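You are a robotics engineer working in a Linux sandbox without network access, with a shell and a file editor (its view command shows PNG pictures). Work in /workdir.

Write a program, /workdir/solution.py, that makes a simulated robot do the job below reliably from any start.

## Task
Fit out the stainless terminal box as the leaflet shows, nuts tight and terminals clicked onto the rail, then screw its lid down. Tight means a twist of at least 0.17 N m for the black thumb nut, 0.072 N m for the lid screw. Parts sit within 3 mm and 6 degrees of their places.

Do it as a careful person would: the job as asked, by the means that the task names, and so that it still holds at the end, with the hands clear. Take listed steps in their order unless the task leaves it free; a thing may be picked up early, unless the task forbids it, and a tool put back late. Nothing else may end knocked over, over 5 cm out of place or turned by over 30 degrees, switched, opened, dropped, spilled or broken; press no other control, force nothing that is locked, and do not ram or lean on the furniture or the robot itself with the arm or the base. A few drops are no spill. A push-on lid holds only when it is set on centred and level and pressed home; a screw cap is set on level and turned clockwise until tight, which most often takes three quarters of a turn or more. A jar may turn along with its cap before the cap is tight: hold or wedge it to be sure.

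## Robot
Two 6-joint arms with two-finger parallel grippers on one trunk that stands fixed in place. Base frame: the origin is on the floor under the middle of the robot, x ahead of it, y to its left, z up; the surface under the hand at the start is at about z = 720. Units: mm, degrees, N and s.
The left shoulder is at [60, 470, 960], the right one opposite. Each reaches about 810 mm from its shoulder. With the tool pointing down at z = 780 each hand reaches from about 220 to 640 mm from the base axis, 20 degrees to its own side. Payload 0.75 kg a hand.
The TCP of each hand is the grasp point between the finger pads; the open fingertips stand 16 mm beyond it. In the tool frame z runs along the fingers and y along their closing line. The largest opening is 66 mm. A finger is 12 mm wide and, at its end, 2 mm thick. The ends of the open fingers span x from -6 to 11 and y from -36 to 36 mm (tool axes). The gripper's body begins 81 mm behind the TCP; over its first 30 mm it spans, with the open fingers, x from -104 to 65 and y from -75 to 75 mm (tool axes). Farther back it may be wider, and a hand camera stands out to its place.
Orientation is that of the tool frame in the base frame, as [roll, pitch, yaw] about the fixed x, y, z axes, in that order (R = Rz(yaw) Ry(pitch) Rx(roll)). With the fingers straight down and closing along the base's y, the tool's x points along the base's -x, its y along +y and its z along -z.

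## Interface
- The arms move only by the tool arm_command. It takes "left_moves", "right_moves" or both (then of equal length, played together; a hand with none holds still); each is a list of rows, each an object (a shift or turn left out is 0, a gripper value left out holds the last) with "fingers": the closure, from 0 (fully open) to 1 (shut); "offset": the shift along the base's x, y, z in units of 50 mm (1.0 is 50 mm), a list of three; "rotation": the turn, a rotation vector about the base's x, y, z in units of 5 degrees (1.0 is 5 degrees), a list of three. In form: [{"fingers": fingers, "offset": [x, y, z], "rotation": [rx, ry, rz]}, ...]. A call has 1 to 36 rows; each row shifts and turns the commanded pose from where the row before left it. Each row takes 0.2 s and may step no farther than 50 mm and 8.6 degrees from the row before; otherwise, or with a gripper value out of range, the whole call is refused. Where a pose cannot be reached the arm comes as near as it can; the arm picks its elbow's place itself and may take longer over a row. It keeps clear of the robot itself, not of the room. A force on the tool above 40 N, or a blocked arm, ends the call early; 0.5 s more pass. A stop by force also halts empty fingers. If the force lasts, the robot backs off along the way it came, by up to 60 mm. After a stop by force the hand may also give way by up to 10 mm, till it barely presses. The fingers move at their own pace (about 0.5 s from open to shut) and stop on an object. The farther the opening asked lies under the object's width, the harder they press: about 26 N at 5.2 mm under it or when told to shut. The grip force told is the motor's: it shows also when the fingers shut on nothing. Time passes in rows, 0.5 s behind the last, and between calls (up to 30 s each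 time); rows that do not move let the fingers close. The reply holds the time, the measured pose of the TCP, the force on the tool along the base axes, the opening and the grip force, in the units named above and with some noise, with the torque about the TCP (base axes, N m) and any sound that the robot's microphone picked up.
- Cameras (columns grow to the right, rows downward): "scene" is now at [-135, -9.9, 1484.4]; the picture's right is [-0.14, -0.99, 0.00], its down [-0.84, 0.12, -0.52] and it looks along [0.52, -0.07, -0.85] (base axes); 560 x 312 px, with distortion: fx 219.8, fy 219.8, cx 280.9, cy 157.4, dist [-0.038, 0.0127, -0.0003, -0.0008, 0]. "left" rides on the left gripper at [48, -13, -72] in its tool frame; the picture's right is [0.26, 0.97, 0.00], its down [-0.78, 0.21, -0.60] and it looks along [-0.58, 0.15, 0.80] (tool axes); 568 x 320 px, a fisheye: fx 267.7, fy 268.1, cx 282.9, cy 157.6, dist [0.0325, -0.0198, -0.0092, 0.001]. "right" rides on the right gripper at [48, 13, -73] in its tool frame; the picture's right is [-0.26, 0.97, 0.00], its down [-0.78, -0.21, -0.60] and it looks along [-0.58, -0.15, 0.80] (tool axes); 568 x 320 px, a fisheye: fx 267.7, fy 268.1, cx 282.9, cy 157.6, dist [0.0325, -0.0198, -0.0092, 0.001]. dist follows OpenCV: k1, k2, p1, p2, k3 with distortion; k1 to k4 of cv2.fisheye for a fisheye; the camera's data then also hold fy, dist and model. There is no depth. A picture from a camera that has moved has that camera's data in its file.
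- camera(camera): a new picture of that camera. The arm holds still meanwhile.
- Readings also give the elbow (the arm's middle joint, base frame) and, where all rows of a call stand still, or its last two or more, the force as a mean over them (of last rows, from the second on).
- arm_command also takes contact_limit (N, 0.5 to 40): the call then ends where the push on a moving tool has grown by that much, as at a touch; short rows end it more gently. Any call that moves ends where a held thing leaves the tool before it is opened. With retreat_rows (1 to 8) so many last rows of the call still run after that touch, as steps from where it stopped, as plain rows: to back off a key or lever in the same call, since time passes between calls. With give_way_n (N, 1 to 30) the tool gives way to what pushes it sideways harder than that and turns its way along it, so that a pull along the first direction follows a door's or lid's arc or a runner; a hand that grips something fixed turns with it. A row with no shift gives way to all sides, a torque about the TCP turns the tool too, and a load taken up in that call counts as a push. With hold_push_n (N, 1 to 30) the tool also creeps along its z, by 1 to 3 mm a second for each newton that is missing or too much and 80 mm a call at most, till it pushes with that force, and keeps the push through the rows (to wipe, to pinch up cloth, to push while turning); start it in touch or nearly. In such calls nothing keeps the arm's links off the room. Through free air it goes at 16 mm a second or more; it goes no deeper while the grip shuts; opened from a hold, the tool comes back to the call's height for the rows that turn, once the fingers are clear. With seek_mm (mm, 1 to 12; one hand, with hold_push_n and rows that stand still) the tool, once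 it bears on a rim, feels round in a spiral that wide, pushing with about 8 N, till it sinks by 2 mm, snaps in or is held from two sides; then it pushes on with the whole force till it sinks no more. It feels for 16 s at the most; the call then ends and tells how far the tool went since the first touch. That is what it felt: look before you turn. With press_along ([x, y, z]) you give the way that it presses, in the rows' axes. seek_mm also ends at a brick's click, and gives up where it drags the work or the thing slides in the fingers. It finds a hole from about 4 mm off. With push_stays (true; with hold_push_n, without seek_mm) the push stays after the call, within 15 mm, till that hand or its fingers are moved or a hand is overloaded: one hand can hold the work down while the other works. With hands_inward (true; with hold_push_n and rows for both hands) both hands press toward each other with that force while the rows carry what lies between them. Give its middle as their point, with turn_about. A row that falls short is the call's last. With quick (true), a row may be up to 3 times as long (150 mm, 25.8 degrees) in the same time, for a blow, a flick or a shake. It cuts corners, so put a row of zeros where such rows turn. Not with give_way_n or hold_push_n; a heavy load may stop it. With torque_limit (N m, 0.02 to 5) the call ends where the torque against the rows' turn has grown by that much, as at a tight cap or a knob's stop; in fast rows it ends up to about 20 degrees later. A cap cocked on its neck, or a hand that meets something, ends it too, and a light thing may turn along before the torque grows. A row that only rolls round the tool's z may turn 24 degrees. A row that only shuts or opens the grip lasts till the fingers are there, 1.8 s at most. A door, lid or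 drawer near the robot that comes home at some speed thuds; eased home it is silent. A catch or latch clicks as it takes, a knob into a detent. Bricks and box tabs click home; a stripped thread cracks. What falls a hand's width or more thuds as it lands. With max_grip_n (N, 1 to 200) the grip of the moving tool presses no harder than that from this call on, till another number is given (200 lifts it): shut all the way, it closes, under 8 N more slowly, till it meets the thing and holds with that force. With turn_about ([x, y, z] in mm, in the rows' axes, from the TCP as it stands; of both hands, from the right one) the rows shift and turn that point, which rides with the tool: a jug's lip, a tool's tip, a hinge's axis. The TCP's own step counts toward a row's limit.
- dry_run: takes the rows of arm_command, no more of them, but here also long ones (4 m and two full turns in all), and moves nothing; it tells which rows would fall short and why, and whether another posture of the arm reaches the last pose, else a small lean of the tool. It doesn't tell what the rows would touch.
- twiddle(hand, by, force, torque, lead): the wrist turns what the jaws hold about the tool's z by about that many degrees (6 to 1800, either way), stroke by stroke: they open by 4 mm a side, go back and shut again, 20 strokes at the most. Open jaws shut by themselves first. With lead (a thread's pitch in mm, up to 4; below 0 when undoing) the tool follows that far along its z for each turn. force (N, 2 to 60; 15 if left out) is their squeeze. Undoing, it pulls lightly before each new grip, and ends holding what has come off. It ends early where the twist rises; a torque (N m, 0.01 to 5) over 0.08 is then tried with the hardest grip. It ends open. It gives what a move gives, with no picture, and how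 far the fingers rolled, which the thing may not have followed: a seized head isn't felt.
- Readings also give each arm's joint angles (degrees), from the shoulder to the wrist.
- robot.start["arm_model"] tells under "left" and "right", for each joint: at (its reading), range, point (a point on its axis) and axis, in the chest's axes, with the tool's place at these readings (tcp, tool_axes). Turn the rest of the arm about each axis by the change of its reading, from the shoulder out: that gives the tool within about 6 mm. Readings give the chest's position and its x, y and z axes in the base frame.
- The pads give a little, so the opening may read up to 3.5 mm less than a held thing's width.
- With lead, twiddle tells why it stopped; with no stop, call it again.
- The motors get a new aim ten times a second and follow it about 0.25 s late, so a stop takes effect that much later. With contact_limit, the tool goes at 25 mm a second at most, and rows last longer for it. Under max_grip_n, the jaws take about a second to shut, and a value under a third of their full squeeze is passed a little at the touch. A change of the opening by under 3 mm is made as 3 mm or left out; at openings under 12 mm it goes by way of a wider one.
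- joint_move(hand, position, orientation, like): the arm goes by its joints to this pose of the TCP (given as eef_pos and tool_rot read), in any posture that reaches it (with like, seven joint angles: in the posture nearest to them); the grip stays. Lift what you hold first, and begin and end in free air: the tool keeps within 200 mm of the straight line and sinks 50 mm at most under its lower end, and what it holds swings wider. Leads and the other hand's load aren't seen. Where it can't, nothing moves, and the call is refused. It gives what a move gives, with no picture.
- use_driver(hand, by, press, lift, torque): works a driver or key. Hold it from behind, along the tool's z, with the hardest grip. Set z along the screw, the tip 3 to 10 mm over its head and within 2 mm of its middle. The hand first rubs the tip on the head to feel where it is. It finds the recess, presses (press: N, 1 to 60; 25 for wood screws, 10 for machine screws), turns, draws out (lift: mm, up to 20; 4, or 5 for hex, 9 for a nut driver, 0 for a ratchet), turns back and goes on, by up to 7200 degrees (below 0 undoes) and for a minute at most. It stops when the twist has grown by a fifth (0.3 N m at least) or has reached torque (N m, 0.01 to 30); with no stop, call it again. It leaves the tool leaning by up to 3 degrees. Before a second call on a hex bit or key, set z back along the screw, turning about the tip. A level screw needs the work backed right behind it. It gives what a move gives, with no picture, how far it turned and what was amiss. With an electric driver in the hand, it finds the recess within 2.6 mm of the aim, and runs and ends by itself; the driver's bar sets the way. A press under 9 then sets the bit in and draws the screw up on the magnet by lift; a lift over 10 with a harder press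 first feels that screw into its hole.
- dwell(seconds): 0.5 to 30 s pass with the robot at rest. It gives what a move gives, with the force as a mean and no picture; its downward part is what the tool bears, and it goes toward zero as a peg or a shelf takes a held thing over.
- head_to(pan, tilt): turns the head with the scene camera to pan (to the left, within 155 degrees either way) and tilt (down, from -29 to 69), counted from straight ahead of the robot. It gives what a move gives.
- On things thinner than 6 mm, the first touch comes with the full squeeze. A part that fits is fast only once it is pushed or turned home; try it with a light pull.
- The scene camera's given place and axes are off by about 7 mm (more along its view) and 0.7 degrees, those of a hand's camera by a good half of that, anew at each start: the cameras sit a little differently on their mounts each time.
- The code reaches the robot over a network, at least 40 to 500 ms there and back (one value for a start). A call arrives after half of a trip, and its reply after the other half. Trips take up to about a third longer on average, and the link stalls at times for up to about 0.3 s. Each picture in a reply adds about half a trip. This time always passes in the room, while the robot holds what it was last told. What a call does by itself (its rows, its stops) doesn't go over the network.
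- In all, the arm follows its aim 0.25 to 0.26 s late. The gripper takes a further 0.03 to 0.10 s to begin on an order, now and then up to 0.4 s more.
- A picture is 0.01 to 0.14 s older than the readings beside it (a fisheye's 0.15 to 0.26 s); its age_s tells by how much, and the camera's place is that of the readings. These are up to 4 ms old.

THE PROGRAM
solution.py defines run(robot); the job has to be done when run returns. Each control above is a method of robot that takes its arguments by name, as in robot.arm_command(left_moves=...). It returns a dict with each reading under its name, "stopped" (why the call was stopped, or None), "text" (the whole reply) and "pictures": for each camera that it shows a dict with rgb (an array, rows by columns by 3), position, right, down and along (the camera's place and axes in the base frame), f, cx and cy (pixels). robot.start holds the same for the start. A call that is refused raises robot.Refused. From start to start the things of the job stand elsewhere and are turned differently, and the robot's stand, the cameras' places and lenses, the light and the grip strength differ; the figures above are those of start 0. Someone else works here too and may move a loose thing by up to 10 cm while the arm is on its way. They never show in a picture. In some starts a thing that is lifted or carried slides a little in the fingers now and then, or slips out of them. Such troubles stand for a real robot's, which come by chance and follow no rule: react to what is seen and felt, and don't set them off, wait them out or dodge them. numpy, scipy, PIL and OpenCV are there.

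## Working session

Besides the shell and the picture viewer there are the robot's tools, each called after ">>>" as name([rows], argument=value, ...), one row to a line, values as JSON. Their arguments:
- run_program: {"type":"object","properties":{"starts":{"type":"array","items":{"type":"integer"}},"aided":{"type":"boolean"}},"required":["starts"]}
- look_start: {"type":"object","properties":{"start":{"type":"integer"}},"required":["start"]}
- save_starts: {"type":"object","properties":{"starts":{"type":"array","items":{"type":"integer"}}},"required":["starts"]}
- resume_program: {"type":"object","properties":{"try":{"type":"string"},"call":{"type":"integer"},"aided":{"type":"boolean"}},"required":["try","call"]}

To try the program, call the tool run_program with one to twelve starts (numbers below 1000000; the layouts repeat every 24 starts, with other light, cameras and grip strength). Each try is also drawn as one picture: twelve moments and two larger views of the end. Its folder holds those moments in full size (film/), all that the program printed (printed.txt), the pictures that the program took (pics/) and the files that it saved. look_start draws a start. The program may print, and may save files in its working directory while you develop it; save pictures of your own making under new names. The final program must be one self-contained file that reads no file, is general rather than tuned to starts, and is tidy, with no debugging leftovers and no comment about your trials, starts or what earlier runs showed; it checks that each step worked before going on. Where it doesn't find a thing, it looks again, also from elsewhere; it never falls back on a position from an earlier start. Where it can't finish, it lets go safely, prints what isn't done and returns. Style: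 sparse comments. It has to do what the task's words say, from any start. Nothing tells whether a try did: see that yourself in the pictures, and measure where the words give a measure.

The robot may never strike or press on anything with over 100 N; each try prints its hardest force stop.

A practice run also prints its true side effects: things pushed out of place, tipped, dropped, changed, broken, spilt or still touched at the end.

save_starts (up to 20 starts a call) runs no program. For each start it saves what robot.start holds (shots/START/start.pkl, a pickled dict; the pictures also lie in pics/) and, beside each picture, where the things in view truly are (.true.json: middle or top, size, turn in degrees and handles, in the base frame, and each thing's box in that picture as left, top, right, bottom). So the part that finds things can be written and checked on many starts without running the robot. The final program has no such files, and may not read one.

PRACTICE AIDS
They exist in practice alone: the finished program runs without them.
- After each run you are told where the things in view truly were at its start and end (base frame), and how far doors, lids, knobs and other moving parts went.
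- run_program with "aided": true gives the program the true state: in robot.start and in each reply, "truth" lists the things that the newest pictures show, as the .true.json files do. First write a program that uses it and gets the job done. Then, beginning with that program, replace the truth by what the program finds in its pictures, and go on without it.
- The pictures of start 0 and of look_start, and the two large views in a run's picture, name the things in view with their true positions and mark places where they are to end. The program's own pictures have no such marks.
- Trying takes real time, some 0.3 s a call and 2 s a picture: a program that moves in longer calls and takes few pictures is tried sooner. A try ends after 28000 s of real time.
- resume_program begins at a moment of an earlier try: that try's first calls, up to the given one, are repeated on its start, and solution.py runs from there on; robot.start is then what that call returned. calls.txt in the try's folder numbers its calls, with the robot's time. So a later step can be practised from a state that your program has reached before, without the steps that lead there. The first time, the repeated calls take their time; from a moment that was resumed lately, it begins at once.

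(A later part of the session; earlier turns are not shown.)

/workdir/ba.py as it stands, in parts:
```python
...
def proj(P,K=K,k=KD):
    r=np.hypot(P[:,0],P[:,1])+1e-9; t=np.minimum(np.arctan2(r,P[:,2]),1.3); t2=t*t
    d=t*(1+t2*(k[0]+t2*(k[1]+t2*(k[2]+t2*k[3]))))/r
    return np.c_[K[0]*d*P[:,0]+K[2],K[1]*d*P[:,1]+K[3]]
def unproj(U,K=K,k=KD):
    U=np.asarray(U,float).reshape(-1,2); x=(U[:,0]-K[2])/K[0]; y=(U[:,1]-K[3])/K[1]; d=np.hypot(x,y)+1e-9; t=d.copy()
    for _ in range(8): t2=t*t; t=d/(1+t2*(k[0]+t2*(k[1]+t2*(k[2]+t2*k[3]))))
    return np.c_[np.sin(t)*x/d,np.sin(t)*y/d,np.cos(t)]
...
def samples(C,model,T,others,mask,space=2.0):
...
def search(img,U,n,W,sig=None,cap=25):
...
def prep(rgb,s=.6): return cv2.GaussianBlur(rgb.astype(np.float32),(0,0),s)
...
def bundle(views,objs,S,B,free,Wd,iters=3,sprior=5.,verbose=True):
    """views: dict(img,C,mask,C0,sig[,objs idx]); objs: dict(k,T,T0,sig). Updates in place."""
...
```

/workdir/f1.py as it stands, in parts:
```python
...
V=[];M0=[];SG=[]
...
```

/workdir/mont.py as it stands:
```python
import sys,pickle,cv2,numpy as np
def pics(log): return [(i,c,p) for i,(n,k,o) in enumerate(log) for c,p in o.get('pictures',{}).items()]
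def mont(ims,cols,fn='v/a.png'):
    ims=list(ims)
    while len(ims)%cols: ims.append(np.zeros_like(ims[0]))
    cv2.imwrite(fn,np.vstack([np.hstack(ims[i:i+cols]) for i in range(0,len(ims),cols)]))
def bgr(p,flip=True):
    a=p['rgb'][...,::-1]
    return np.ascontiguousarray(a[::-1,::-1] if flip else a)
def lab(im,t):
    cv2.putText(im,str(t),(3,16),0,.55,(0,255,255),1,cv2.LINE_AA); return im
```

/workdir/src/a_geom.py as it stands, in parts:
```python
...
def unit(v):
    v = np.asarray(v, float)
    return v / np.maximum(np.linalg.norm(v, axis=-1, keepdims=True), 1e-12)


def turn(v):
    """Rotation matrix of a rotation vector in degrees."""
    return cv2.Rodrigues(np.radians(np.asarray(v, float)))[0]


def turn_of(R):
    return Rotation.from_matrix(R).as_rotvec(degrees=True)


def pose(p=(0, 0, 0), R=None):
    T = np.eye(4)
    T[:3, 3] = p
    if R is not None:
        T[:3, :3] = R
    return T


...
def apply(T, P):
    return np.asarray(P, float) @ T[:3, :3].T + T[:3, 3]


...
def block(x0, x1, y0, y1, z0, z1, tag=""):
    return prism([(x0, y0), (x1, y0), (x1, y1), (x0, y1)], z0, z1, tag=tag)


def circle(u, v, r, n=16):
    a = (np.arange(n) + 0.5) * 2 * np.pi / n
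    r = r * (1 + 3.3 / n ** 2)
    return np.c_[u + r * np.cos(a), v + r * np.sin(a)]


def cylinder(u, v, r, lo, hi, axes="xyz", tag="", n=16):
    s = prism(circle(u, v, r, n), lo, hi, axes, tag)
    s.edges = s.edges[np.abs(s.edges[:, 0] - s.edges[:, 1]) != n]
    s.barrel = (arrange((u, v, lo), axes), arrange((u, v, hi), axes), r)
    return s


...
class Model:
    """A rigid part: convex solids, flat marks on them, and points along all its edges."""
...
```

View /workdir/v/a.png

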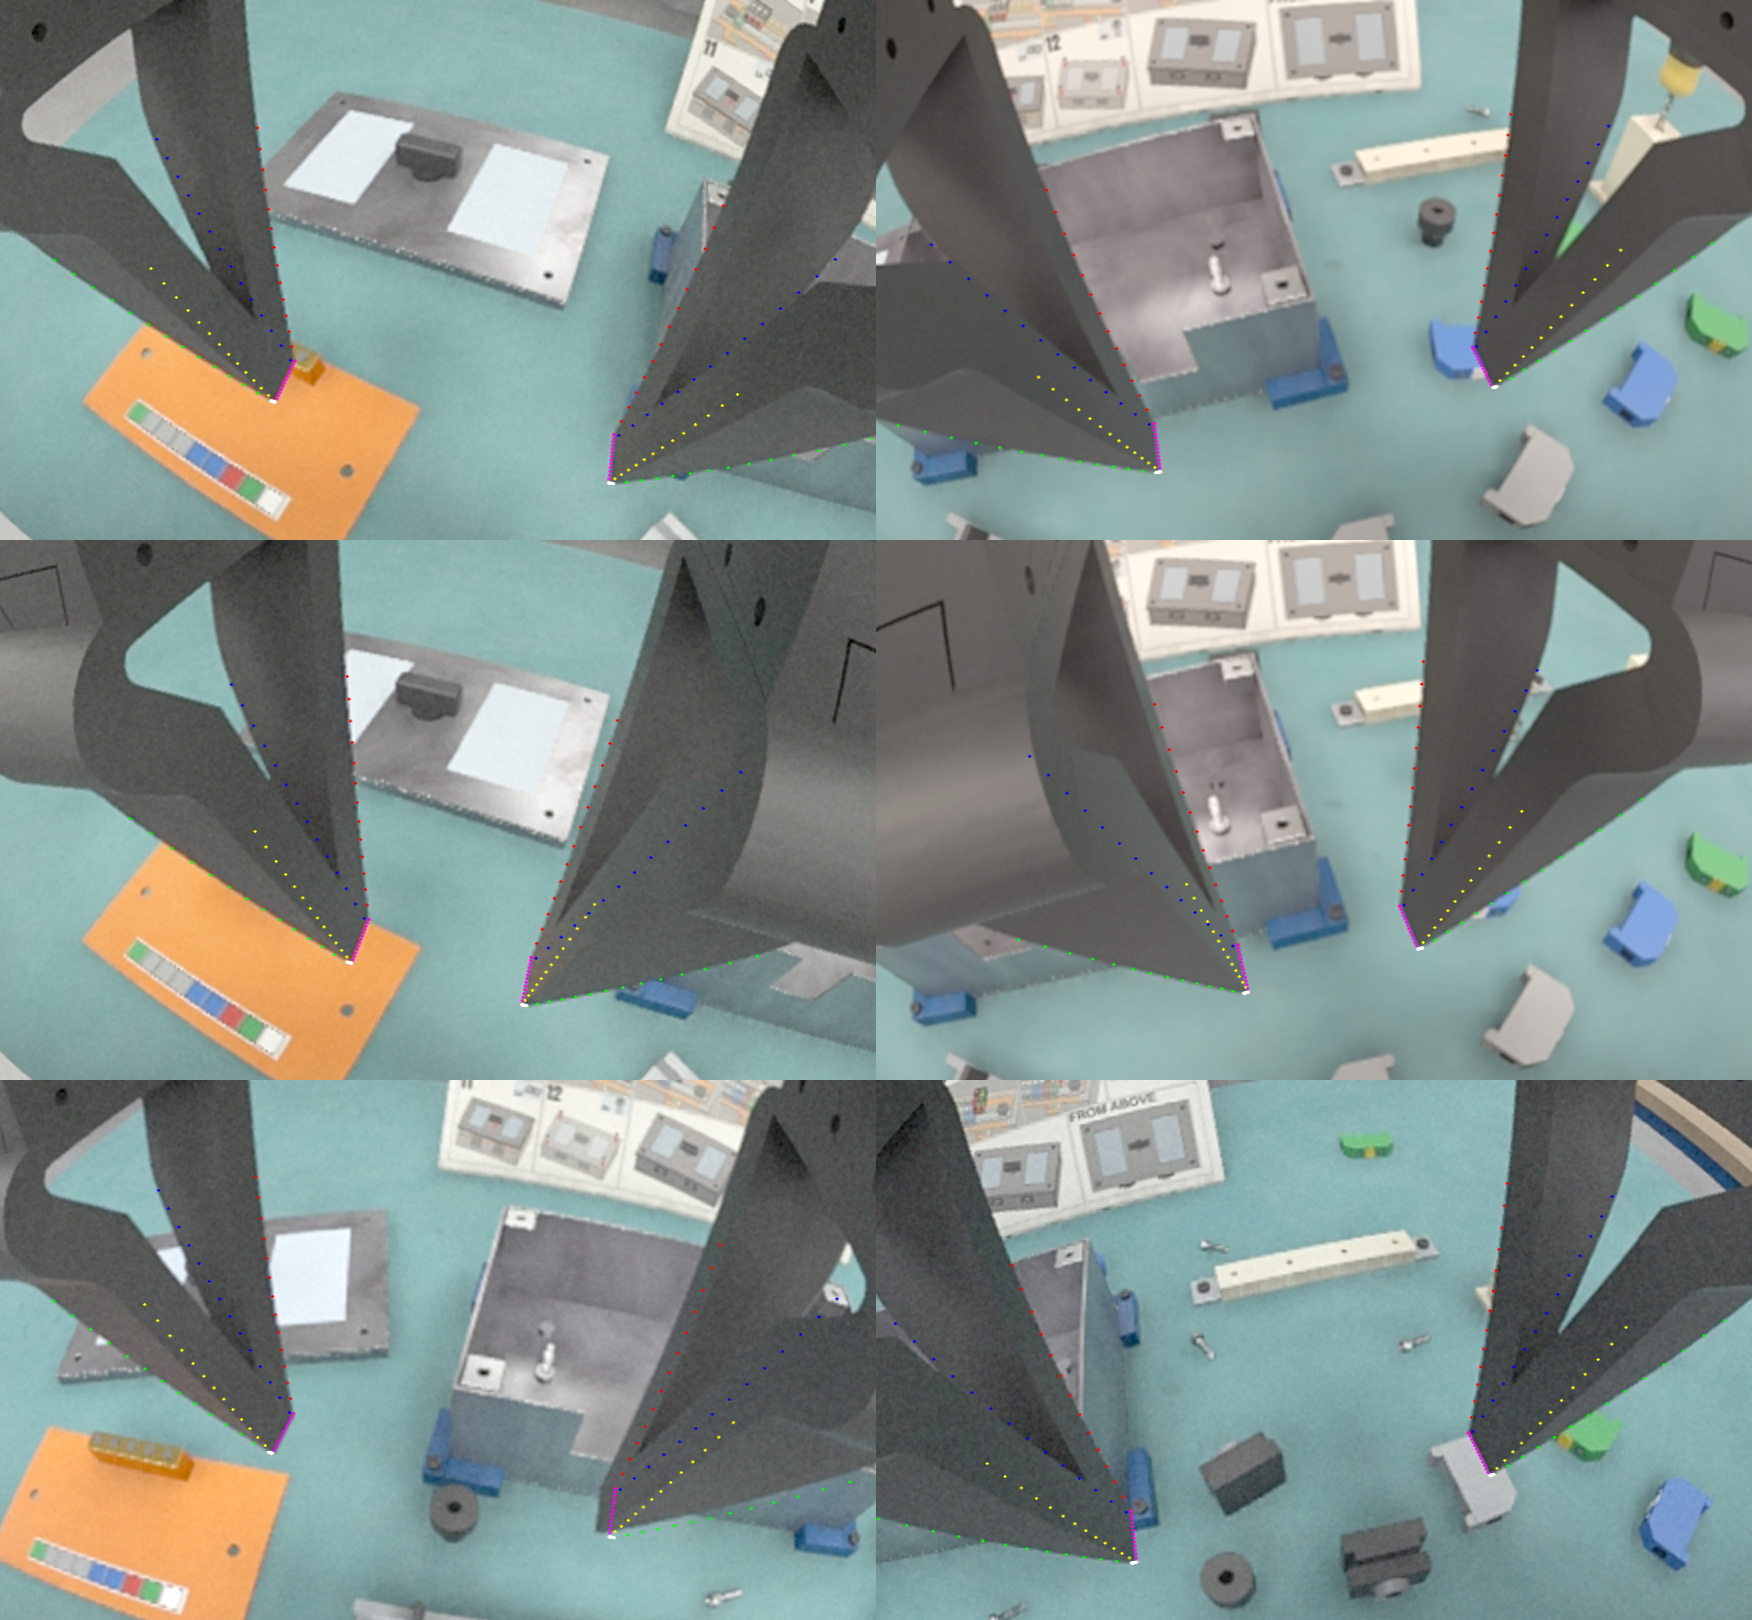

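```bash
cd /workdir && cat > f3.py <<'E'
from f1 import *
P,M=pickle.load(open('fing.pkl','rb'))
ids=list(range(10))+list(range(15,20))
for i in ids:
    v=V[i]; a=cv2.GaussianBlur(v['rgb'].astype(np.float32),(0,0),1.2); mx=a.max(2); ch=mx-a.min(2)
    v['f']=((mx<75)&(ch<12+.1*mx))[::2,::2]; v['b']=((mx>110)|(ch>22))[::2,::2]
tip=[(-1.2,0,15.3),(8.9,0,15.3),(-1.2,1,15.3),(8.9,1,15.3)]
def hulls(x):
    pyr=np.array(tip+[(-17.2,4.3,-30),(17.7,4.3,-30),(17.7,22,-30),(-12,22,-30)])
    a=np.radians([-120,-60,-20,20,60,100])
    cyl=np.array([(x[0]+x[2]*np.cos(t),y,x[1]+x[2]*np.sin(t)) for t in a for y in (x[3],x[4])]+[(17.7,4.3,-30),(17.7,22,-30)])
    base=np.array([(-17.2,4.3,-30),(17.7,4.3,-30),(17.7,22,-30),(-12,22,-30)]+list(x[5:].reshape(-1,3)))
    return [pyr,cyl,base]
def render(H,w,Mm,s=2):
    m=np.zeros((320//s,568//s),np.uint8); I=inv(Mm)
    for h in H:
        t=np.array([0,.25,.5])[:,None,None,None]; pts=(h[None,:,None]*(1-t)+h[None,None]*t).reshape(-1,3)
        for k in (1,-1):
            U=proj(apply(I,(pts+[0,w/2,0])*[1,k,1]))/s; cv2.fillConvexPoly(m,cv2.convexHull((U*16).astype(np.int32)),1,8,4)
    return m>0
x=np.array([17,-52,9,5,25, -27,7,-56, -22,30,-56, 20,6,-76, 20,27,-76, -22,8,-76, -22,30,-76.])
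def cost(x):
    H=hulls(x); c=0
    for i in ids:
        v=V[i]; m=render(H,v['w'],M[v['m']]); c+=(m&v['b']).sum()+2*(~m&v['f']).sum()
    return c+((x-x0)**2).sum()*4
x0=x.copy(); c=cost(x)
for st in (3,2,1,1,.5):
    for j in range(len(x)):
        for sg in (1,-1):
            while True:
                y=x.copy(); y[j]+=sg*st; d=cost(y)
                if d>=c: break
                x,c=y,d
    print(st,c,x)
ims=[]
for i in (0,5,2,7,3,8,4,9,15,17):
    v=V[i]; im=(255*(v['rgb'][...,::-1]/255)**.55).astype(np.uint8).copy(); m=render(hulls(x),v['w'],M[v['m']],1)
    cv2.drawContours(im,cv2.findContours(m.astype(np.uint8),cv2.RETR_LIST,cv2.CHAIN_APPROX_NONE)[0],-1,(0,0,255),1); ims.append(np.ascontiguousarray(im[::-1,::-1]))
mont(ims[:9],3)
E
time python3 f3.py
```

```text
3 88017.0 [ 20. -52.   9.   5.  28. -24.   7. -56. -22.  30. -56.  17.   6. -79.  23.  27. -79. -19.   8. -76. -22.  30. -76.]
2 86781.0 [ 20. -50.   9.   5.  30. -24.   7. -56. -22.  30. -56.  17.   8. -77.  23.  27. -79. -21.  10. -76. -22.  30. -76.]
1 85617.0 [ 18. -50.   9.   4.  31. -24.   7. -56. -22.  30. -56.  21.   8. -75.  23.  27. -79. -22.  10. -76. -22.  30. -76.]
1 85210.0 [ 18. -49.   9.   4.  32. -24.   7. -56. -22.  30. -56.  21.   8. -75.  23.  27. -79. -22.  10. -76. -22.  30. -76.]
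0.5 84677.0 [ 17.  -48.5   9.    4.   33.5 -24.5   7.  -55.  -22.   30.  -56.   21.    8.  -75.   23.   27.  -78.5 -22.    9.5 -76.  -22.   30.  -76. ]
real	0m10.078s
user	0m9.748s
sys	0m0.341s
```

View /workdir/v/a.png

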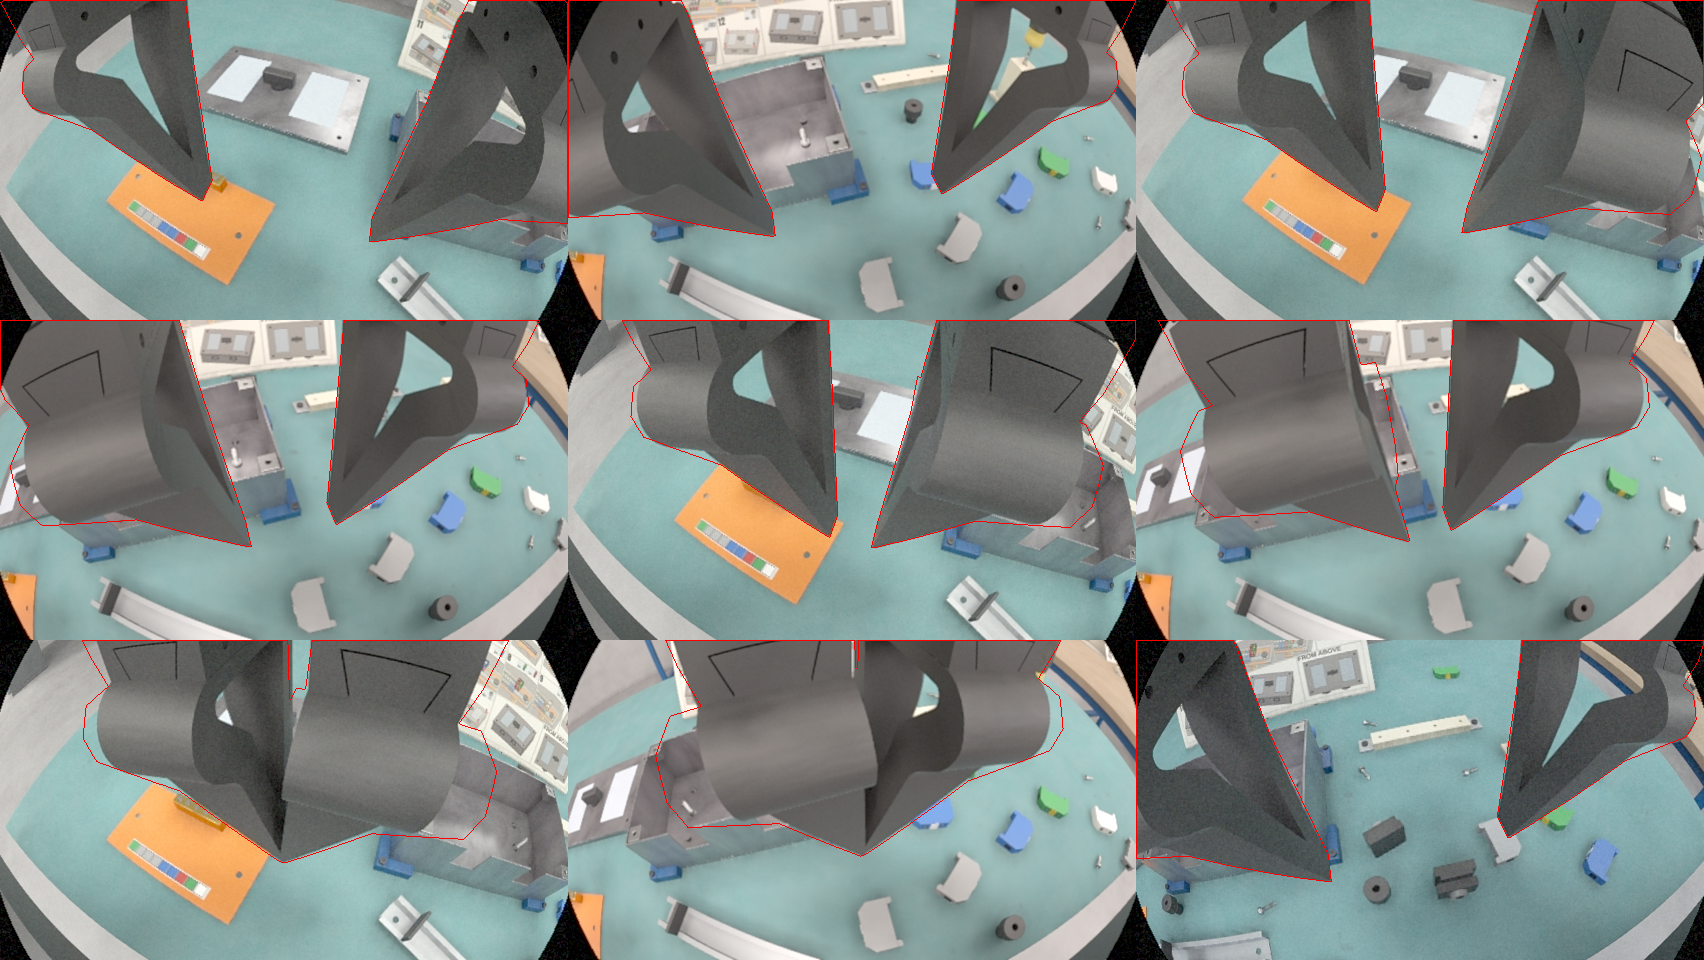

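```bash
cd /workdir
cat > g1.py <<'E'
from shapes0 import *
from mont import *
d=pickle.load(open('ba2.pkl','rb')); print(type(d),[type(x) for x in d]); views=d[0]; print(views[0].keys(),len(views))
def zoom(v,P,half,n=300,g=.6):
    C=v['C']; z=unit(np.array(P)-C[:3,3]); x=unit(np.cross(z,EZ)); y=np.cross(z,x); a=np.linspace(-half,half,n); A,Bv=np.meshgrid(a,a)
    W=np.array(P)+A.reshape(-1,1)*x+Bv.reshape(-1,1)*y; U=proj(apply(inv(C),W)).astype(np.float32).reshape(n,n,2)
    return cv2.remap((255*(v['rgb'][...,::-1]/255)**g).astype(np.uint8),U[...,0],U[...,1],cv2.INTER_CUBIC)
def seen(P,dmax):
    out=[]
    for i,v in enumerate(views):
        Q=apply(inv(v['C']),np.array([P],float)); u=proj(Q)[0].astype(int)
        if Q[0,2]>0 and 5<u[0]<563 and 5<u[1]<315 and not v['mask'][u[1],u[0]] and np.linalg.norm(Q)<dmax: out.append((np.linalg.norm(Q),i))
    return [i for _,i in sorted(out)]
if __name__=='__main__':
  ims=[]
  for P,h,n in (((597,-160,737),35,6),((613,12,737),35,6),((497,-348,723),18,6),((470,-455,800),130,6)):
    s=seen(P,900)[:n]; ims+=[lab(zoom(views[i],P,h),i) for i in s]+[np.zeros((300,300,3),np.uint8)]*(n-len(s))
  mont(ims,6)
E
python3 g1.py
```

```text
<class 'tuple'> [<class 'list'>, <class 'list'>, <class 'dict'>]
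dict_keys(['id', 'rgb', 'C', 'C0', 'sig', 'mask']) 29
```

View /workdir/v/a.png

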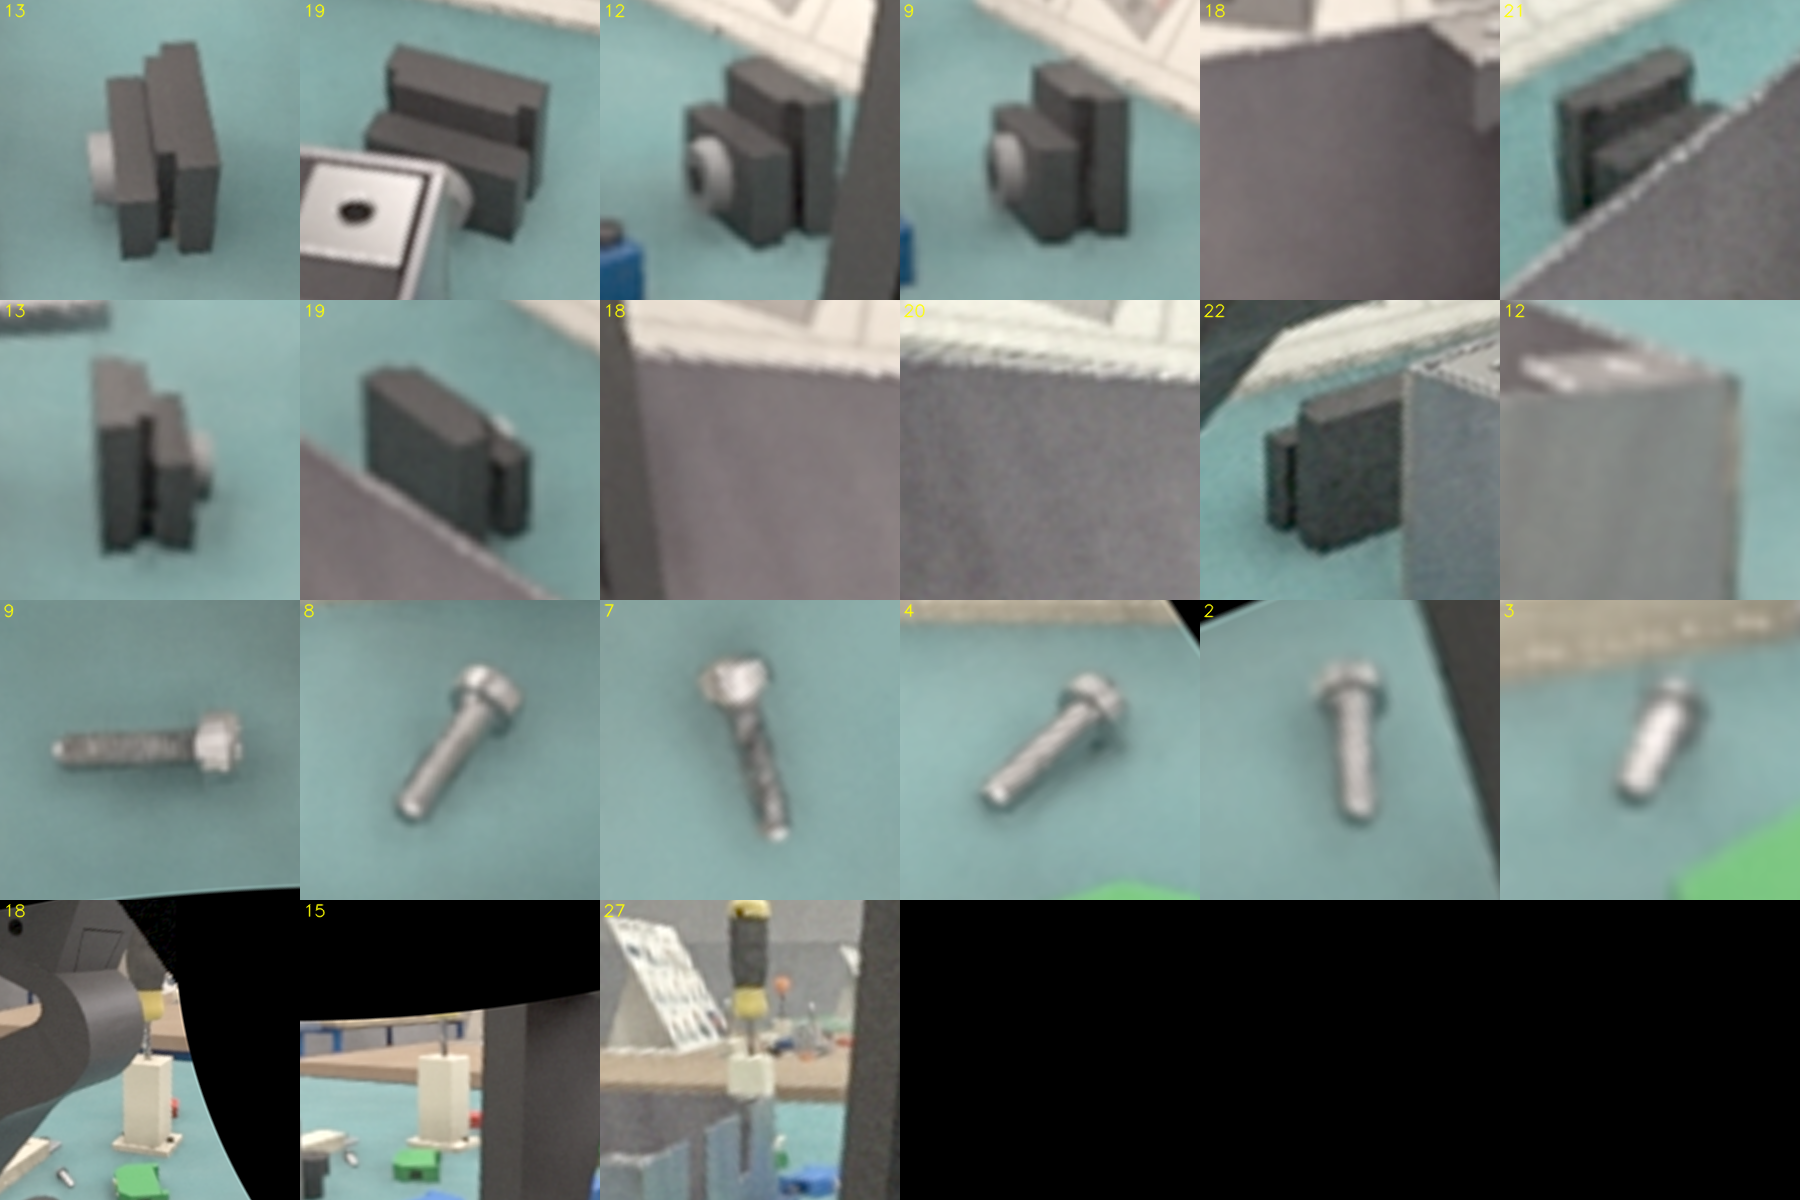

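```bash
cd /workdir && cat > g2.py <<'E'
from g1 import *
S2=d[2]; print({k:round(v,2) for k,v in S2.items()})
S=dict(S2); S.update(e_l=19,e_y0=-7.5,e_y1=0,e_y2=4.5,e_y3=13.5,e_h=34,e_h0=25,e_c=14.5,e_gr=7.5,e_gz=14,e_gy=-13.5,
 w_r=4,w_h=4.5,w_s=2,w_l=17.5, h_a=16,h_h=80,h_bx=32,h_by=20,h_bz=6,h_r=14,h_z0=115,h_z1=215, s_l=70,s_w=10,s_h=13,s_p=36,s_r=2.2)
def entry(s):
    l,c=s['e_l'],s['e_c']
    return Model([block(-l,l,s['e_y0'],s['e_y1'],0,s['e_h0']),block(-c,c,s['e_y1'],s['e_y2'],0,s['e_h']),block(-l,l,s['e_y2'],s['e_y3'],0,s['e_h']),cylinder(0,s['e_gz'],s['e_gr'],s['e_gy'],s['e_y0'],'xzy')],step=1)
def screw(s): return Model([cylinder(0,0,s['w_r'],0,s['w_h']),cylinder(0,0,s['w_s'],-s['w_l'],0,n=12)],step=1)
def holder(s):
    a=s['h_a']; return Model([block(-a,a,-a,a,s['h_bz'],s['h_h']),block(-s['h_bx'],s['h_bx'],-s['h_by'],s['h_by'],0,s['h_bz'])],step=3)
B.update(e=entry,w=screw,h=holder)
def tri(obs):
    A=np.zeros((3,3));b=np.zeros(3)
    for i,u in obs:
        C=views[i]['C']; r=C[:3,:3]@unproj([567-u[0],319-u[1]])[0]; M=np.eye(3)-np.outer(r,r); A+=M; b+=M@C[:3,3]
    return np.linalg.solve(A,b)
def onz(i,u,z):
    C=views[i]['C']; r=C[:3,:3]@unproj([567-u[0],319-u[1]])[0]; return C[:3,3]+r*(z-C[2,3])/r[2]
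if __name__=='__main__':
    print([v['id'] for v in views])
    # strip: holes seen in view 7 (id 24), 10 (id 35)
    print(tri([(7,(1387-1136,455-320)),(10,(1490-1136,707-640))]),tri([(7,(1317-1136,472-320)),(10,(1430-1136,716-640))]),tri([(7,(1459-1136,438-320)),(8,(305,772-640))]),tri([(10,(1366-1136,727-640)),(11,(228,1103-960))]))
    print('holder',onz(8,(465,886-640),720),onz(8,(513,858-640),720),onz(8,(408,818-640),720),onz(7,(1567-1136,596-320),720),onz(7,(1547-1136,520-320),726))
    print('screw',onz(7,(1441-1136,523-320),724),onz(7,(1427-1136,558-320),722))
E
python3 g2.py
```

```text
<class 'tuple'> [<class 'list'>, <class 'list'>, <class 'dict'>]
dict_keys(['id', 'rgb', 'C', 'C0', 'sig', 'mask']) 29
{'t_l': 24, 't_w': 6, 't_f': np.float64(4.83), 't_fw': np.float64(5.77), 't_h': np.float64(32.76), 't_cu': np.float64(8.08), 't_cv': np.float64(8.08), 'n_r': 12, 'n_h': 28, 'n_k': np.float64(15.77), 'n_hr': 7, 'n_hole': np.float64(3.24), 'p_l': 94, 'p_w': 50, 'p_t': np.float64(2.77), 'p_hx': np.float64(77.11), 'p_hy': np.float64(-0.07), 'p_hr': np.float64(3.45), 'p_bx': np.float64(34.75), 'p_by0': np.float64(33.43), 'p_by1': np.float64(45.81), 'p_bh': np.float64(20.06), 'p_sx0': np.float64(-58.14), 'p_sx1': np.float64(59.46), 'p_sy0': np.float64(-40.0), 'p_sy1': np.float64(-28.05), 'r_l': 92, 'r_w': 17.5, 'r_iw': np.float64(11.58), 'r_h': np.float64(14.74), 'r_t': 1.5, 'r_px0': np.float64(-62.09), 'r_px1': np.float64(-59.0), 'r_pw': np.float64(17.21), 'r_ph': 34, 'r_hx': np.float64(77.19), 'r_hr': np.float64(3.45), 'l_l': 124, 'l_w': 79, 'l_h': np.float64(10.63), 'l_hx': np.float64(108.37), 'l_hy': np.float64(63.17), 'l_hr': np.float64(2.68), 'l_wx0': np.float64(34.95), 'l_wx1': np.float64(95.56), 'l_wy': np.float64(52.3), 'l_kx': np.float64(23.21), 'l_ky': np.float64(7.48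), 'l_kz0': np.float64(16.09), 'l_kz1': np.float64(35.17), 'b_l': np.float64(120.11), 'b_w': np.float64(75.01), 'b_h': np.float64(73.51), 'b_t': 1.5, 'b_nx0': np.float64(29.87), 'b_nx1': np.float64(59.89), 'b_nz': np.float64(39.29), 'b_hx': np.float64(108.05), 'b_hy': np.float64(62.92), 'b_hr': np.float64(2.46), 'b_c': np.float64(8.72), 'b_cz': np.float64(73.54), 'b_cz0': np.float64(73.07), 'b_sx': np.float64(78.08), 'b_sy': np.float64(0.19), 'b_sr': 3, 'b_sz': np.float64(29.69), 'b_fz': 2, 'b_px': np.float64(80.07), 'b_py': np.float64(38.03), 'b_pr': np.float64(4.84), 'b_pz': np.float64(8.95), 'j_g': np.float64(0.98), 'j_w': np.float64(11.5), 'j_l': np.float64(29.62), 'j_h': np.float64(13.18), 's_l': np.float64(76.52), 's_w': np.float64(12.18), 's_h': np.float64(12.52), 's_p': np.float64(44.66), 's_r': np.float64(5.2)}
[(0, 'right'), (0, 'left'), (7, 'right'), (10, 'right'), (13, 'right'), (16, 'right'), (19, 'right'), (24, 'right'), (27, 'right'), (30, 'right'), (35, 'right'), (38, 'right'), (41, 'right'), (46, 'right'), (51, 'right'), (54, 'right'), (59, 'right'), (62, 'right'), (67, 'right'), (72, 'right'), (78, 'left'), (83, 'left'), (88, 'left'), (93, 'left'), (98, 'left'), (103, 'left'), (108, 'left'), (113, 'left'), (118, 'left')]
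[ 544.84 -335.24  733.06] [ 545.66 -295.31  731.35] [ 545.37 -375.31  732.11] [ 545.36 -255.52  732.28]
holder [ 440.26 -418.25  720.  ] [ 439.62 -458.26  720.  ] [ 492.97 -419.52  720.  ] [ 440.71 -416.1   720.  ] [ 488.55 -413.16  726.  ]
screw [ 503.7  -354.53  724.  ] [ 487.65 -342.71  722.  ]
```

```bash
cd /workdir && cat > g3.py <<'E'
from g2 import *
S.update(s_l=72,s_w=9,s_h=12,s_p=40,h_bx=26,h_by=20,h_a=15)
for v in views: v['img']=prep(v['rgb']); v['sig']=[.1,.1,.1,.03,.03,.03]; v['C0']=v['C']
old=d[1]; print([o['k'] for o in old])
flat=[3,3,.1,.1,.1,4]
new=[dict(k='e',T=pose((597,-160,720),turn((0,0,-101))),sig=[.5,.5,.1,.1,.1,.5]),dict(k='e',T=pose((613,12,720),turn((0,0,84))),sig=[.5,.5,.1,.1,.1,.5]),
 dict(k='w',T=pose((502,-353,723.8),turn((0,0,-36))@turn((0,83,0))),sig=[2,2,.5,6,6,6]),
 dict(k='s',T=pose((545.3,-315.4,720),turn((0,0,-90))),sig=flat),dict(k='h',T=pose((466,-438,720)),sig=flat)]
for o in new: o['T0']=o['T']
box=[dict(o,sig=[.01]*6,T0=o['T']) for o in old if o['k']=='b']
objs=new+box
free=[k for k in S if k[0] in 'ews' or k[:2] in('h_',) and k not in('h_r','h_z0','h_z1')]
VV=views[2:22]
for W in (6,4,3,2,1.5,1.5): bundle(VV,objs,S,B,free,W)
print({k:round(float(S[k]),2) for k in free}); 
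for o in new: print(o['k'],o['T'][:3,3],turn_of(o['T'][:3,:3]),o['T'][:3,2])
sc=[(B[o['k']](S),o['T']) for o in objs]
def zo(i,P,half,n=300):
    v=views[i]; im=zoom(v,P,half,n); C=v['C']; z=unit(np.array(P)-C[:3,3]); x=unit(np.cross(z,EZ)); y=np.cross(z,x); dd=np.linalg.norm(np.array(P)-C[:3,3])
    for j,(m,T) in enumerate(sc):
        Q=apply(T,samples(C,m,T,sc[:j]+sc[j+1:],v['mask'])[0])-C[:3,3]; Q=Q*dd/(Q@z)[:,None]
        for u in (np.c_[Q@x,Q@y]/half+1)*(n-1)/2: 
            if abs(u).max()<1000: cv2.circle(im,tuple((u*16).astype(int)),10,(0,0,255),-1,cv2.LINE_AA,4)
    return im
ims=[]
for P,h,n in (((597,-160,737),35,4),((613,12,737),35,2),((497,-348,723),18,6),((466,-438,770),70,6),((545,-315,730),100,6)):
    s=seen(P,900)[:n]; ims+=[lab(zo(i,P,h),i) for i in s]+[np.zeros((300,300,3),np.uint8)]*(n-len(s))
mont(ims,6)
E
python3 g3.py | tail -n 9
```

```text
W 2 n 9419 med 0.268
W 1.5 n 9185 med 0.249
W 1.5 n 9188 med 0.248
{'s_l': 72.04, 's_w': 12.11, 's_h': 12.49, 's_p': 40.0, 's_r': 2.15, 'e_l': 18.63, 'e_y0': -8.9, 'e_y1': -0.04, 'e_y2': 4.01, 'e_y3': 12.75, 'e_h': 33.25, 'e_h0': 23.13, 'e_c': 14.52, 'e_gr': 8.27, 'e_gz': 12.34, 'e_gy': -14.05, 'w_r': 3.39, 'w_h': 3.06, 'w_s': 0.43, 'w_l': 17.25, 'h_a': 15.86, 'h_h': 77.61, 'h_bx': 24.75, 'h_by': 17.17, 'h_bz': 6.33}
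e [ 597.09 -160.39  720.22] [   0.07   -0.02 -101.11] [-0. -0.  1.]
e [613.13  11.64 720.  ] [-0.01 -0.03 83.81] [-0. -0.  1.]
w [ 501.24 -353.41  724.63] [ 29.09  77.41 -32.94] [ 0.75 -0.64  0.15]
s [ 545.08 -315.08  720.22] [  0.11  -0.1  -90.05] [-0. -0.  1.]
h [ 464.99 -435.01  719.94] [-0.05 -0.03 -0.2 ] [-0.  0.  1.]
```

View /workdir/v/a.png

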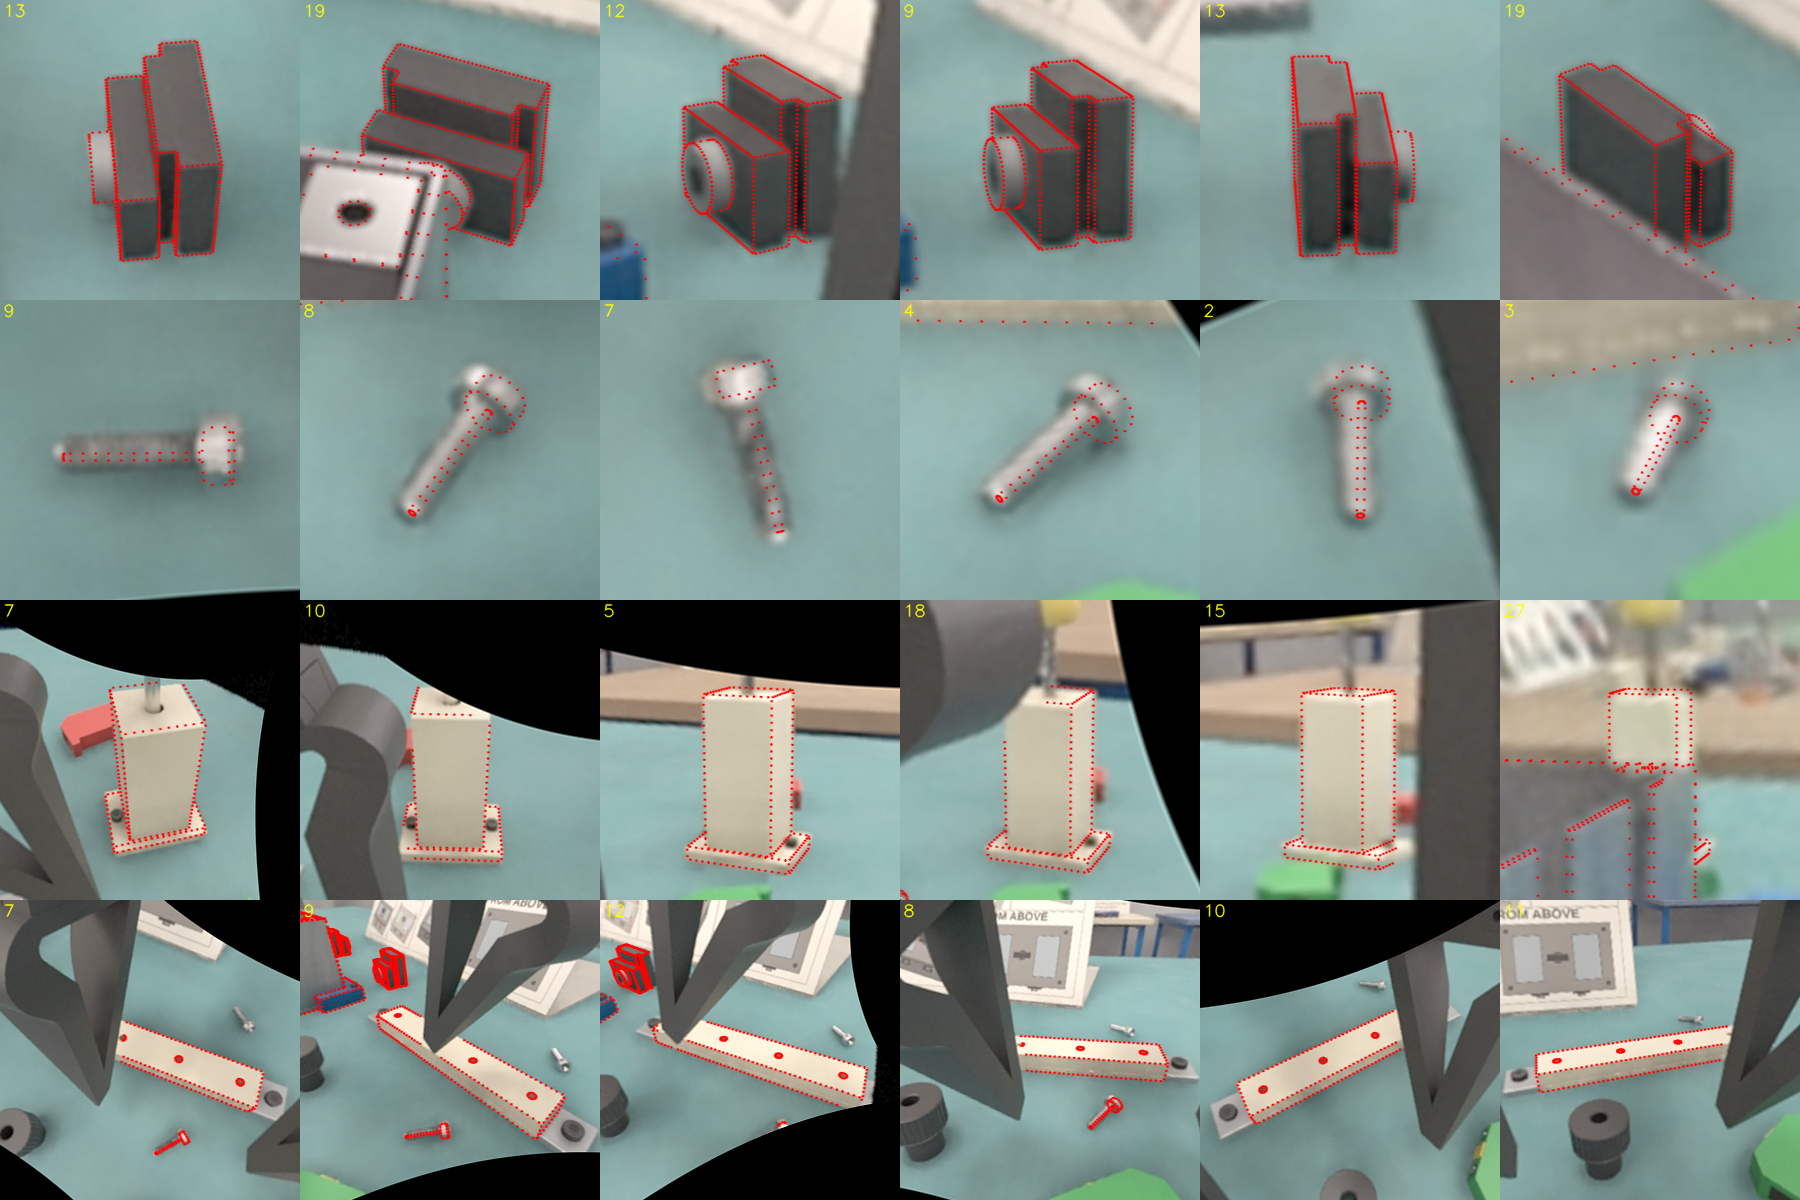

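```bash
cd /workdir
cat > c1.py <<'E'
from ba import *
from mont import *
import json,glob
def matcol(a):
    lg=np.log(a+4); u=lg[...,0]-lg[...,1]; v=lg[...,2]-lg[...,1]
    k=(u<-.15)&(u>-.7)&(abs(v)<.25)&(a[...,1]>45)
    return np.median(lg[k],0),k
R={};MM=[]
for s in range(24):
    o=pickle.load(open(f'shots/{s}/start.pkl','rb'))
    for c in('left','right','scene'):
        a=cv2.GaussianBlur(o['pictures'][c]['rgb'].astype(np.float32),(0,0),.8); m,k=matcol(a); MM.append(np.r_[np.exp(m),m[0]-m[1],m[2]-m[1]])
        for t in json.load(open(f'shots/{s}/pics/000_{c}.true.json'))['things']:
            if 'box' not in t: continue
            l,tp,r,b=t['box']; x,y=(l+r)//2,(tp+b)//2
            if r-l<8 or b-tp<8 or l<3 or tp<3 or r>a.shape[1]-3 or b>a.shape[0]-3: continue
            ring=np.zeros(k.shape,bool); ring[max(0,tp-12):b+12,max(0,l-12):r+12]=1; ring[tp:b,l:r]=0
            if (k&ring).sum()<.75*ring.sum(): continue
            g=np.log(np.median(a[y-1:y+2,x-1:x+2].reshape(-1,3),0)+4)-np.median(np.log(a[ring&k]+4),0)
            R.setdefault((t['name'],c=='scene'),[]).append([g[0]-g[1],g[2]-g[1],g[1]])
print(np.percentile(MM,[0,10,50,90,100],axis=0))
for k in sorted(R): print(k,len(R[k]),*np.percentile(R[k],[3,50,97],axis=0).T)
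ims=[bgr(pickle.load(open(f'shots/{s}/start.pkl','rb'))['pictures']['right']) for s in range(0,24,2)]
mont(ims,3)
E
python3 c1.py
```

```text
[[ 71.52 116.97 119.89  -0.49  -0.05]
 [ 82.4  126.25 129.18  -0.44  -0.01]
 [ 93.65 139.84 142.73  -0.41   0.01]
 [106.19 157.07 156.77  -0.37   0.05]
 [118.24 173.66 171.67  -0.33   0.14]]
('black thumb nut', False) 37 [0.27 0.4  0.45] [-0.03 -0.01  0.02] [-1.83 -0.98 -0.65]
('black thumb nut', True) 5 [0.31 0.34 0.41] [-0.03 -0.02  0.01] [-0.94 -0.84 -0.8 ]
('blue terminal', False) 33 [-0.14 -0.08  0.03] [0.47 0.53 0.59] [-0.28 -0.14 -0.01]
('blue terminal', True) 33 [-0.19 -0.11 -0.08] [0.48 0.54 0.57] [-0.27 -0.19 -0.08]
('cable entry', False) 26 [0.29 0.4  0.43] [-0.02 -0.    0.02] [-1.3  -0.93 -0.51]
('cable entry', True) 25 [0.27 0.34 0.39] [-0.03 -0.    0.03] [-1.3  -1.03 -0.69]
('end stop', False) 14 [0.38 0.41 0.44] [-0.04 -0.03 -0.01] [0.42 0.57 0.66]
('end stop', True) 15 [0.34 0.4  0.47] [-0.08 -0.02  0.02] [0.4  0.57 0.68]
('fuse terminal', False) 10 [1.3  1.38 1.54] [-0.1  -0.07 -0.07] [-0.93 -0.53 -0.46]
('fuse terminal', True) 15 [1.33 1.42 1.48] [-0.09 -0.08 -0.07] [-0.85 -0.63 -0.58]
('green terminal', False) 41 [-0.47 -0.34 -0.25] [-0.68 -0.6  -0.53] [-0.13  0.19  0.32]
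('green terminal', True) 35 [-0.45 -0.36 -0.28] [-0.65 -0.59 -0.52] [-0.12  0.17  0.24]
('grey terminal', False) 58 [0.37 0.39 0.42] [-0.02 -0.01 -0.  ] [0.14 0.22 0.29]
('grey terminal', True) 46 [0.36 0.38 0.41] [-0.02 -0.01  0.01] [0.   0.19 0.28]
('lid screw', False) 1 [0.26 0.26 0.26] [-0.01 -0.01 -0.01] [-0.37 -0.37 -0.37]
('mounting plate', False) 8 [0.88 1.02 1.07] [-0.89 -0.86 -0.78] [-0.12 -0.03  0.01]
('mounting plate', True) 12 [0.95 1.05 1.12] [-1.03 -0.97 -0.85] [-0.31 -0.08  0.02]
('stainless lid', False) 14 [0.36 0.4  0.52] [-0.03  0.03  0.06] [-1.34 -0.65  0.46]
('stainless lid', True) 18 [0.41 0.44 0.46] [0.   0.03 0.06] [-1.15 -0.87 -0.61]
('terminal rail', False) 3 [0.36 0.37 0.37] [0.01 0.01 0.01] [-0.05  0.41  0.46]
('terminal rail', True) 12 [0.35 0.36 0.38] [-0.01  0.01  0.02] [-0.13  0.21  0.28]
```

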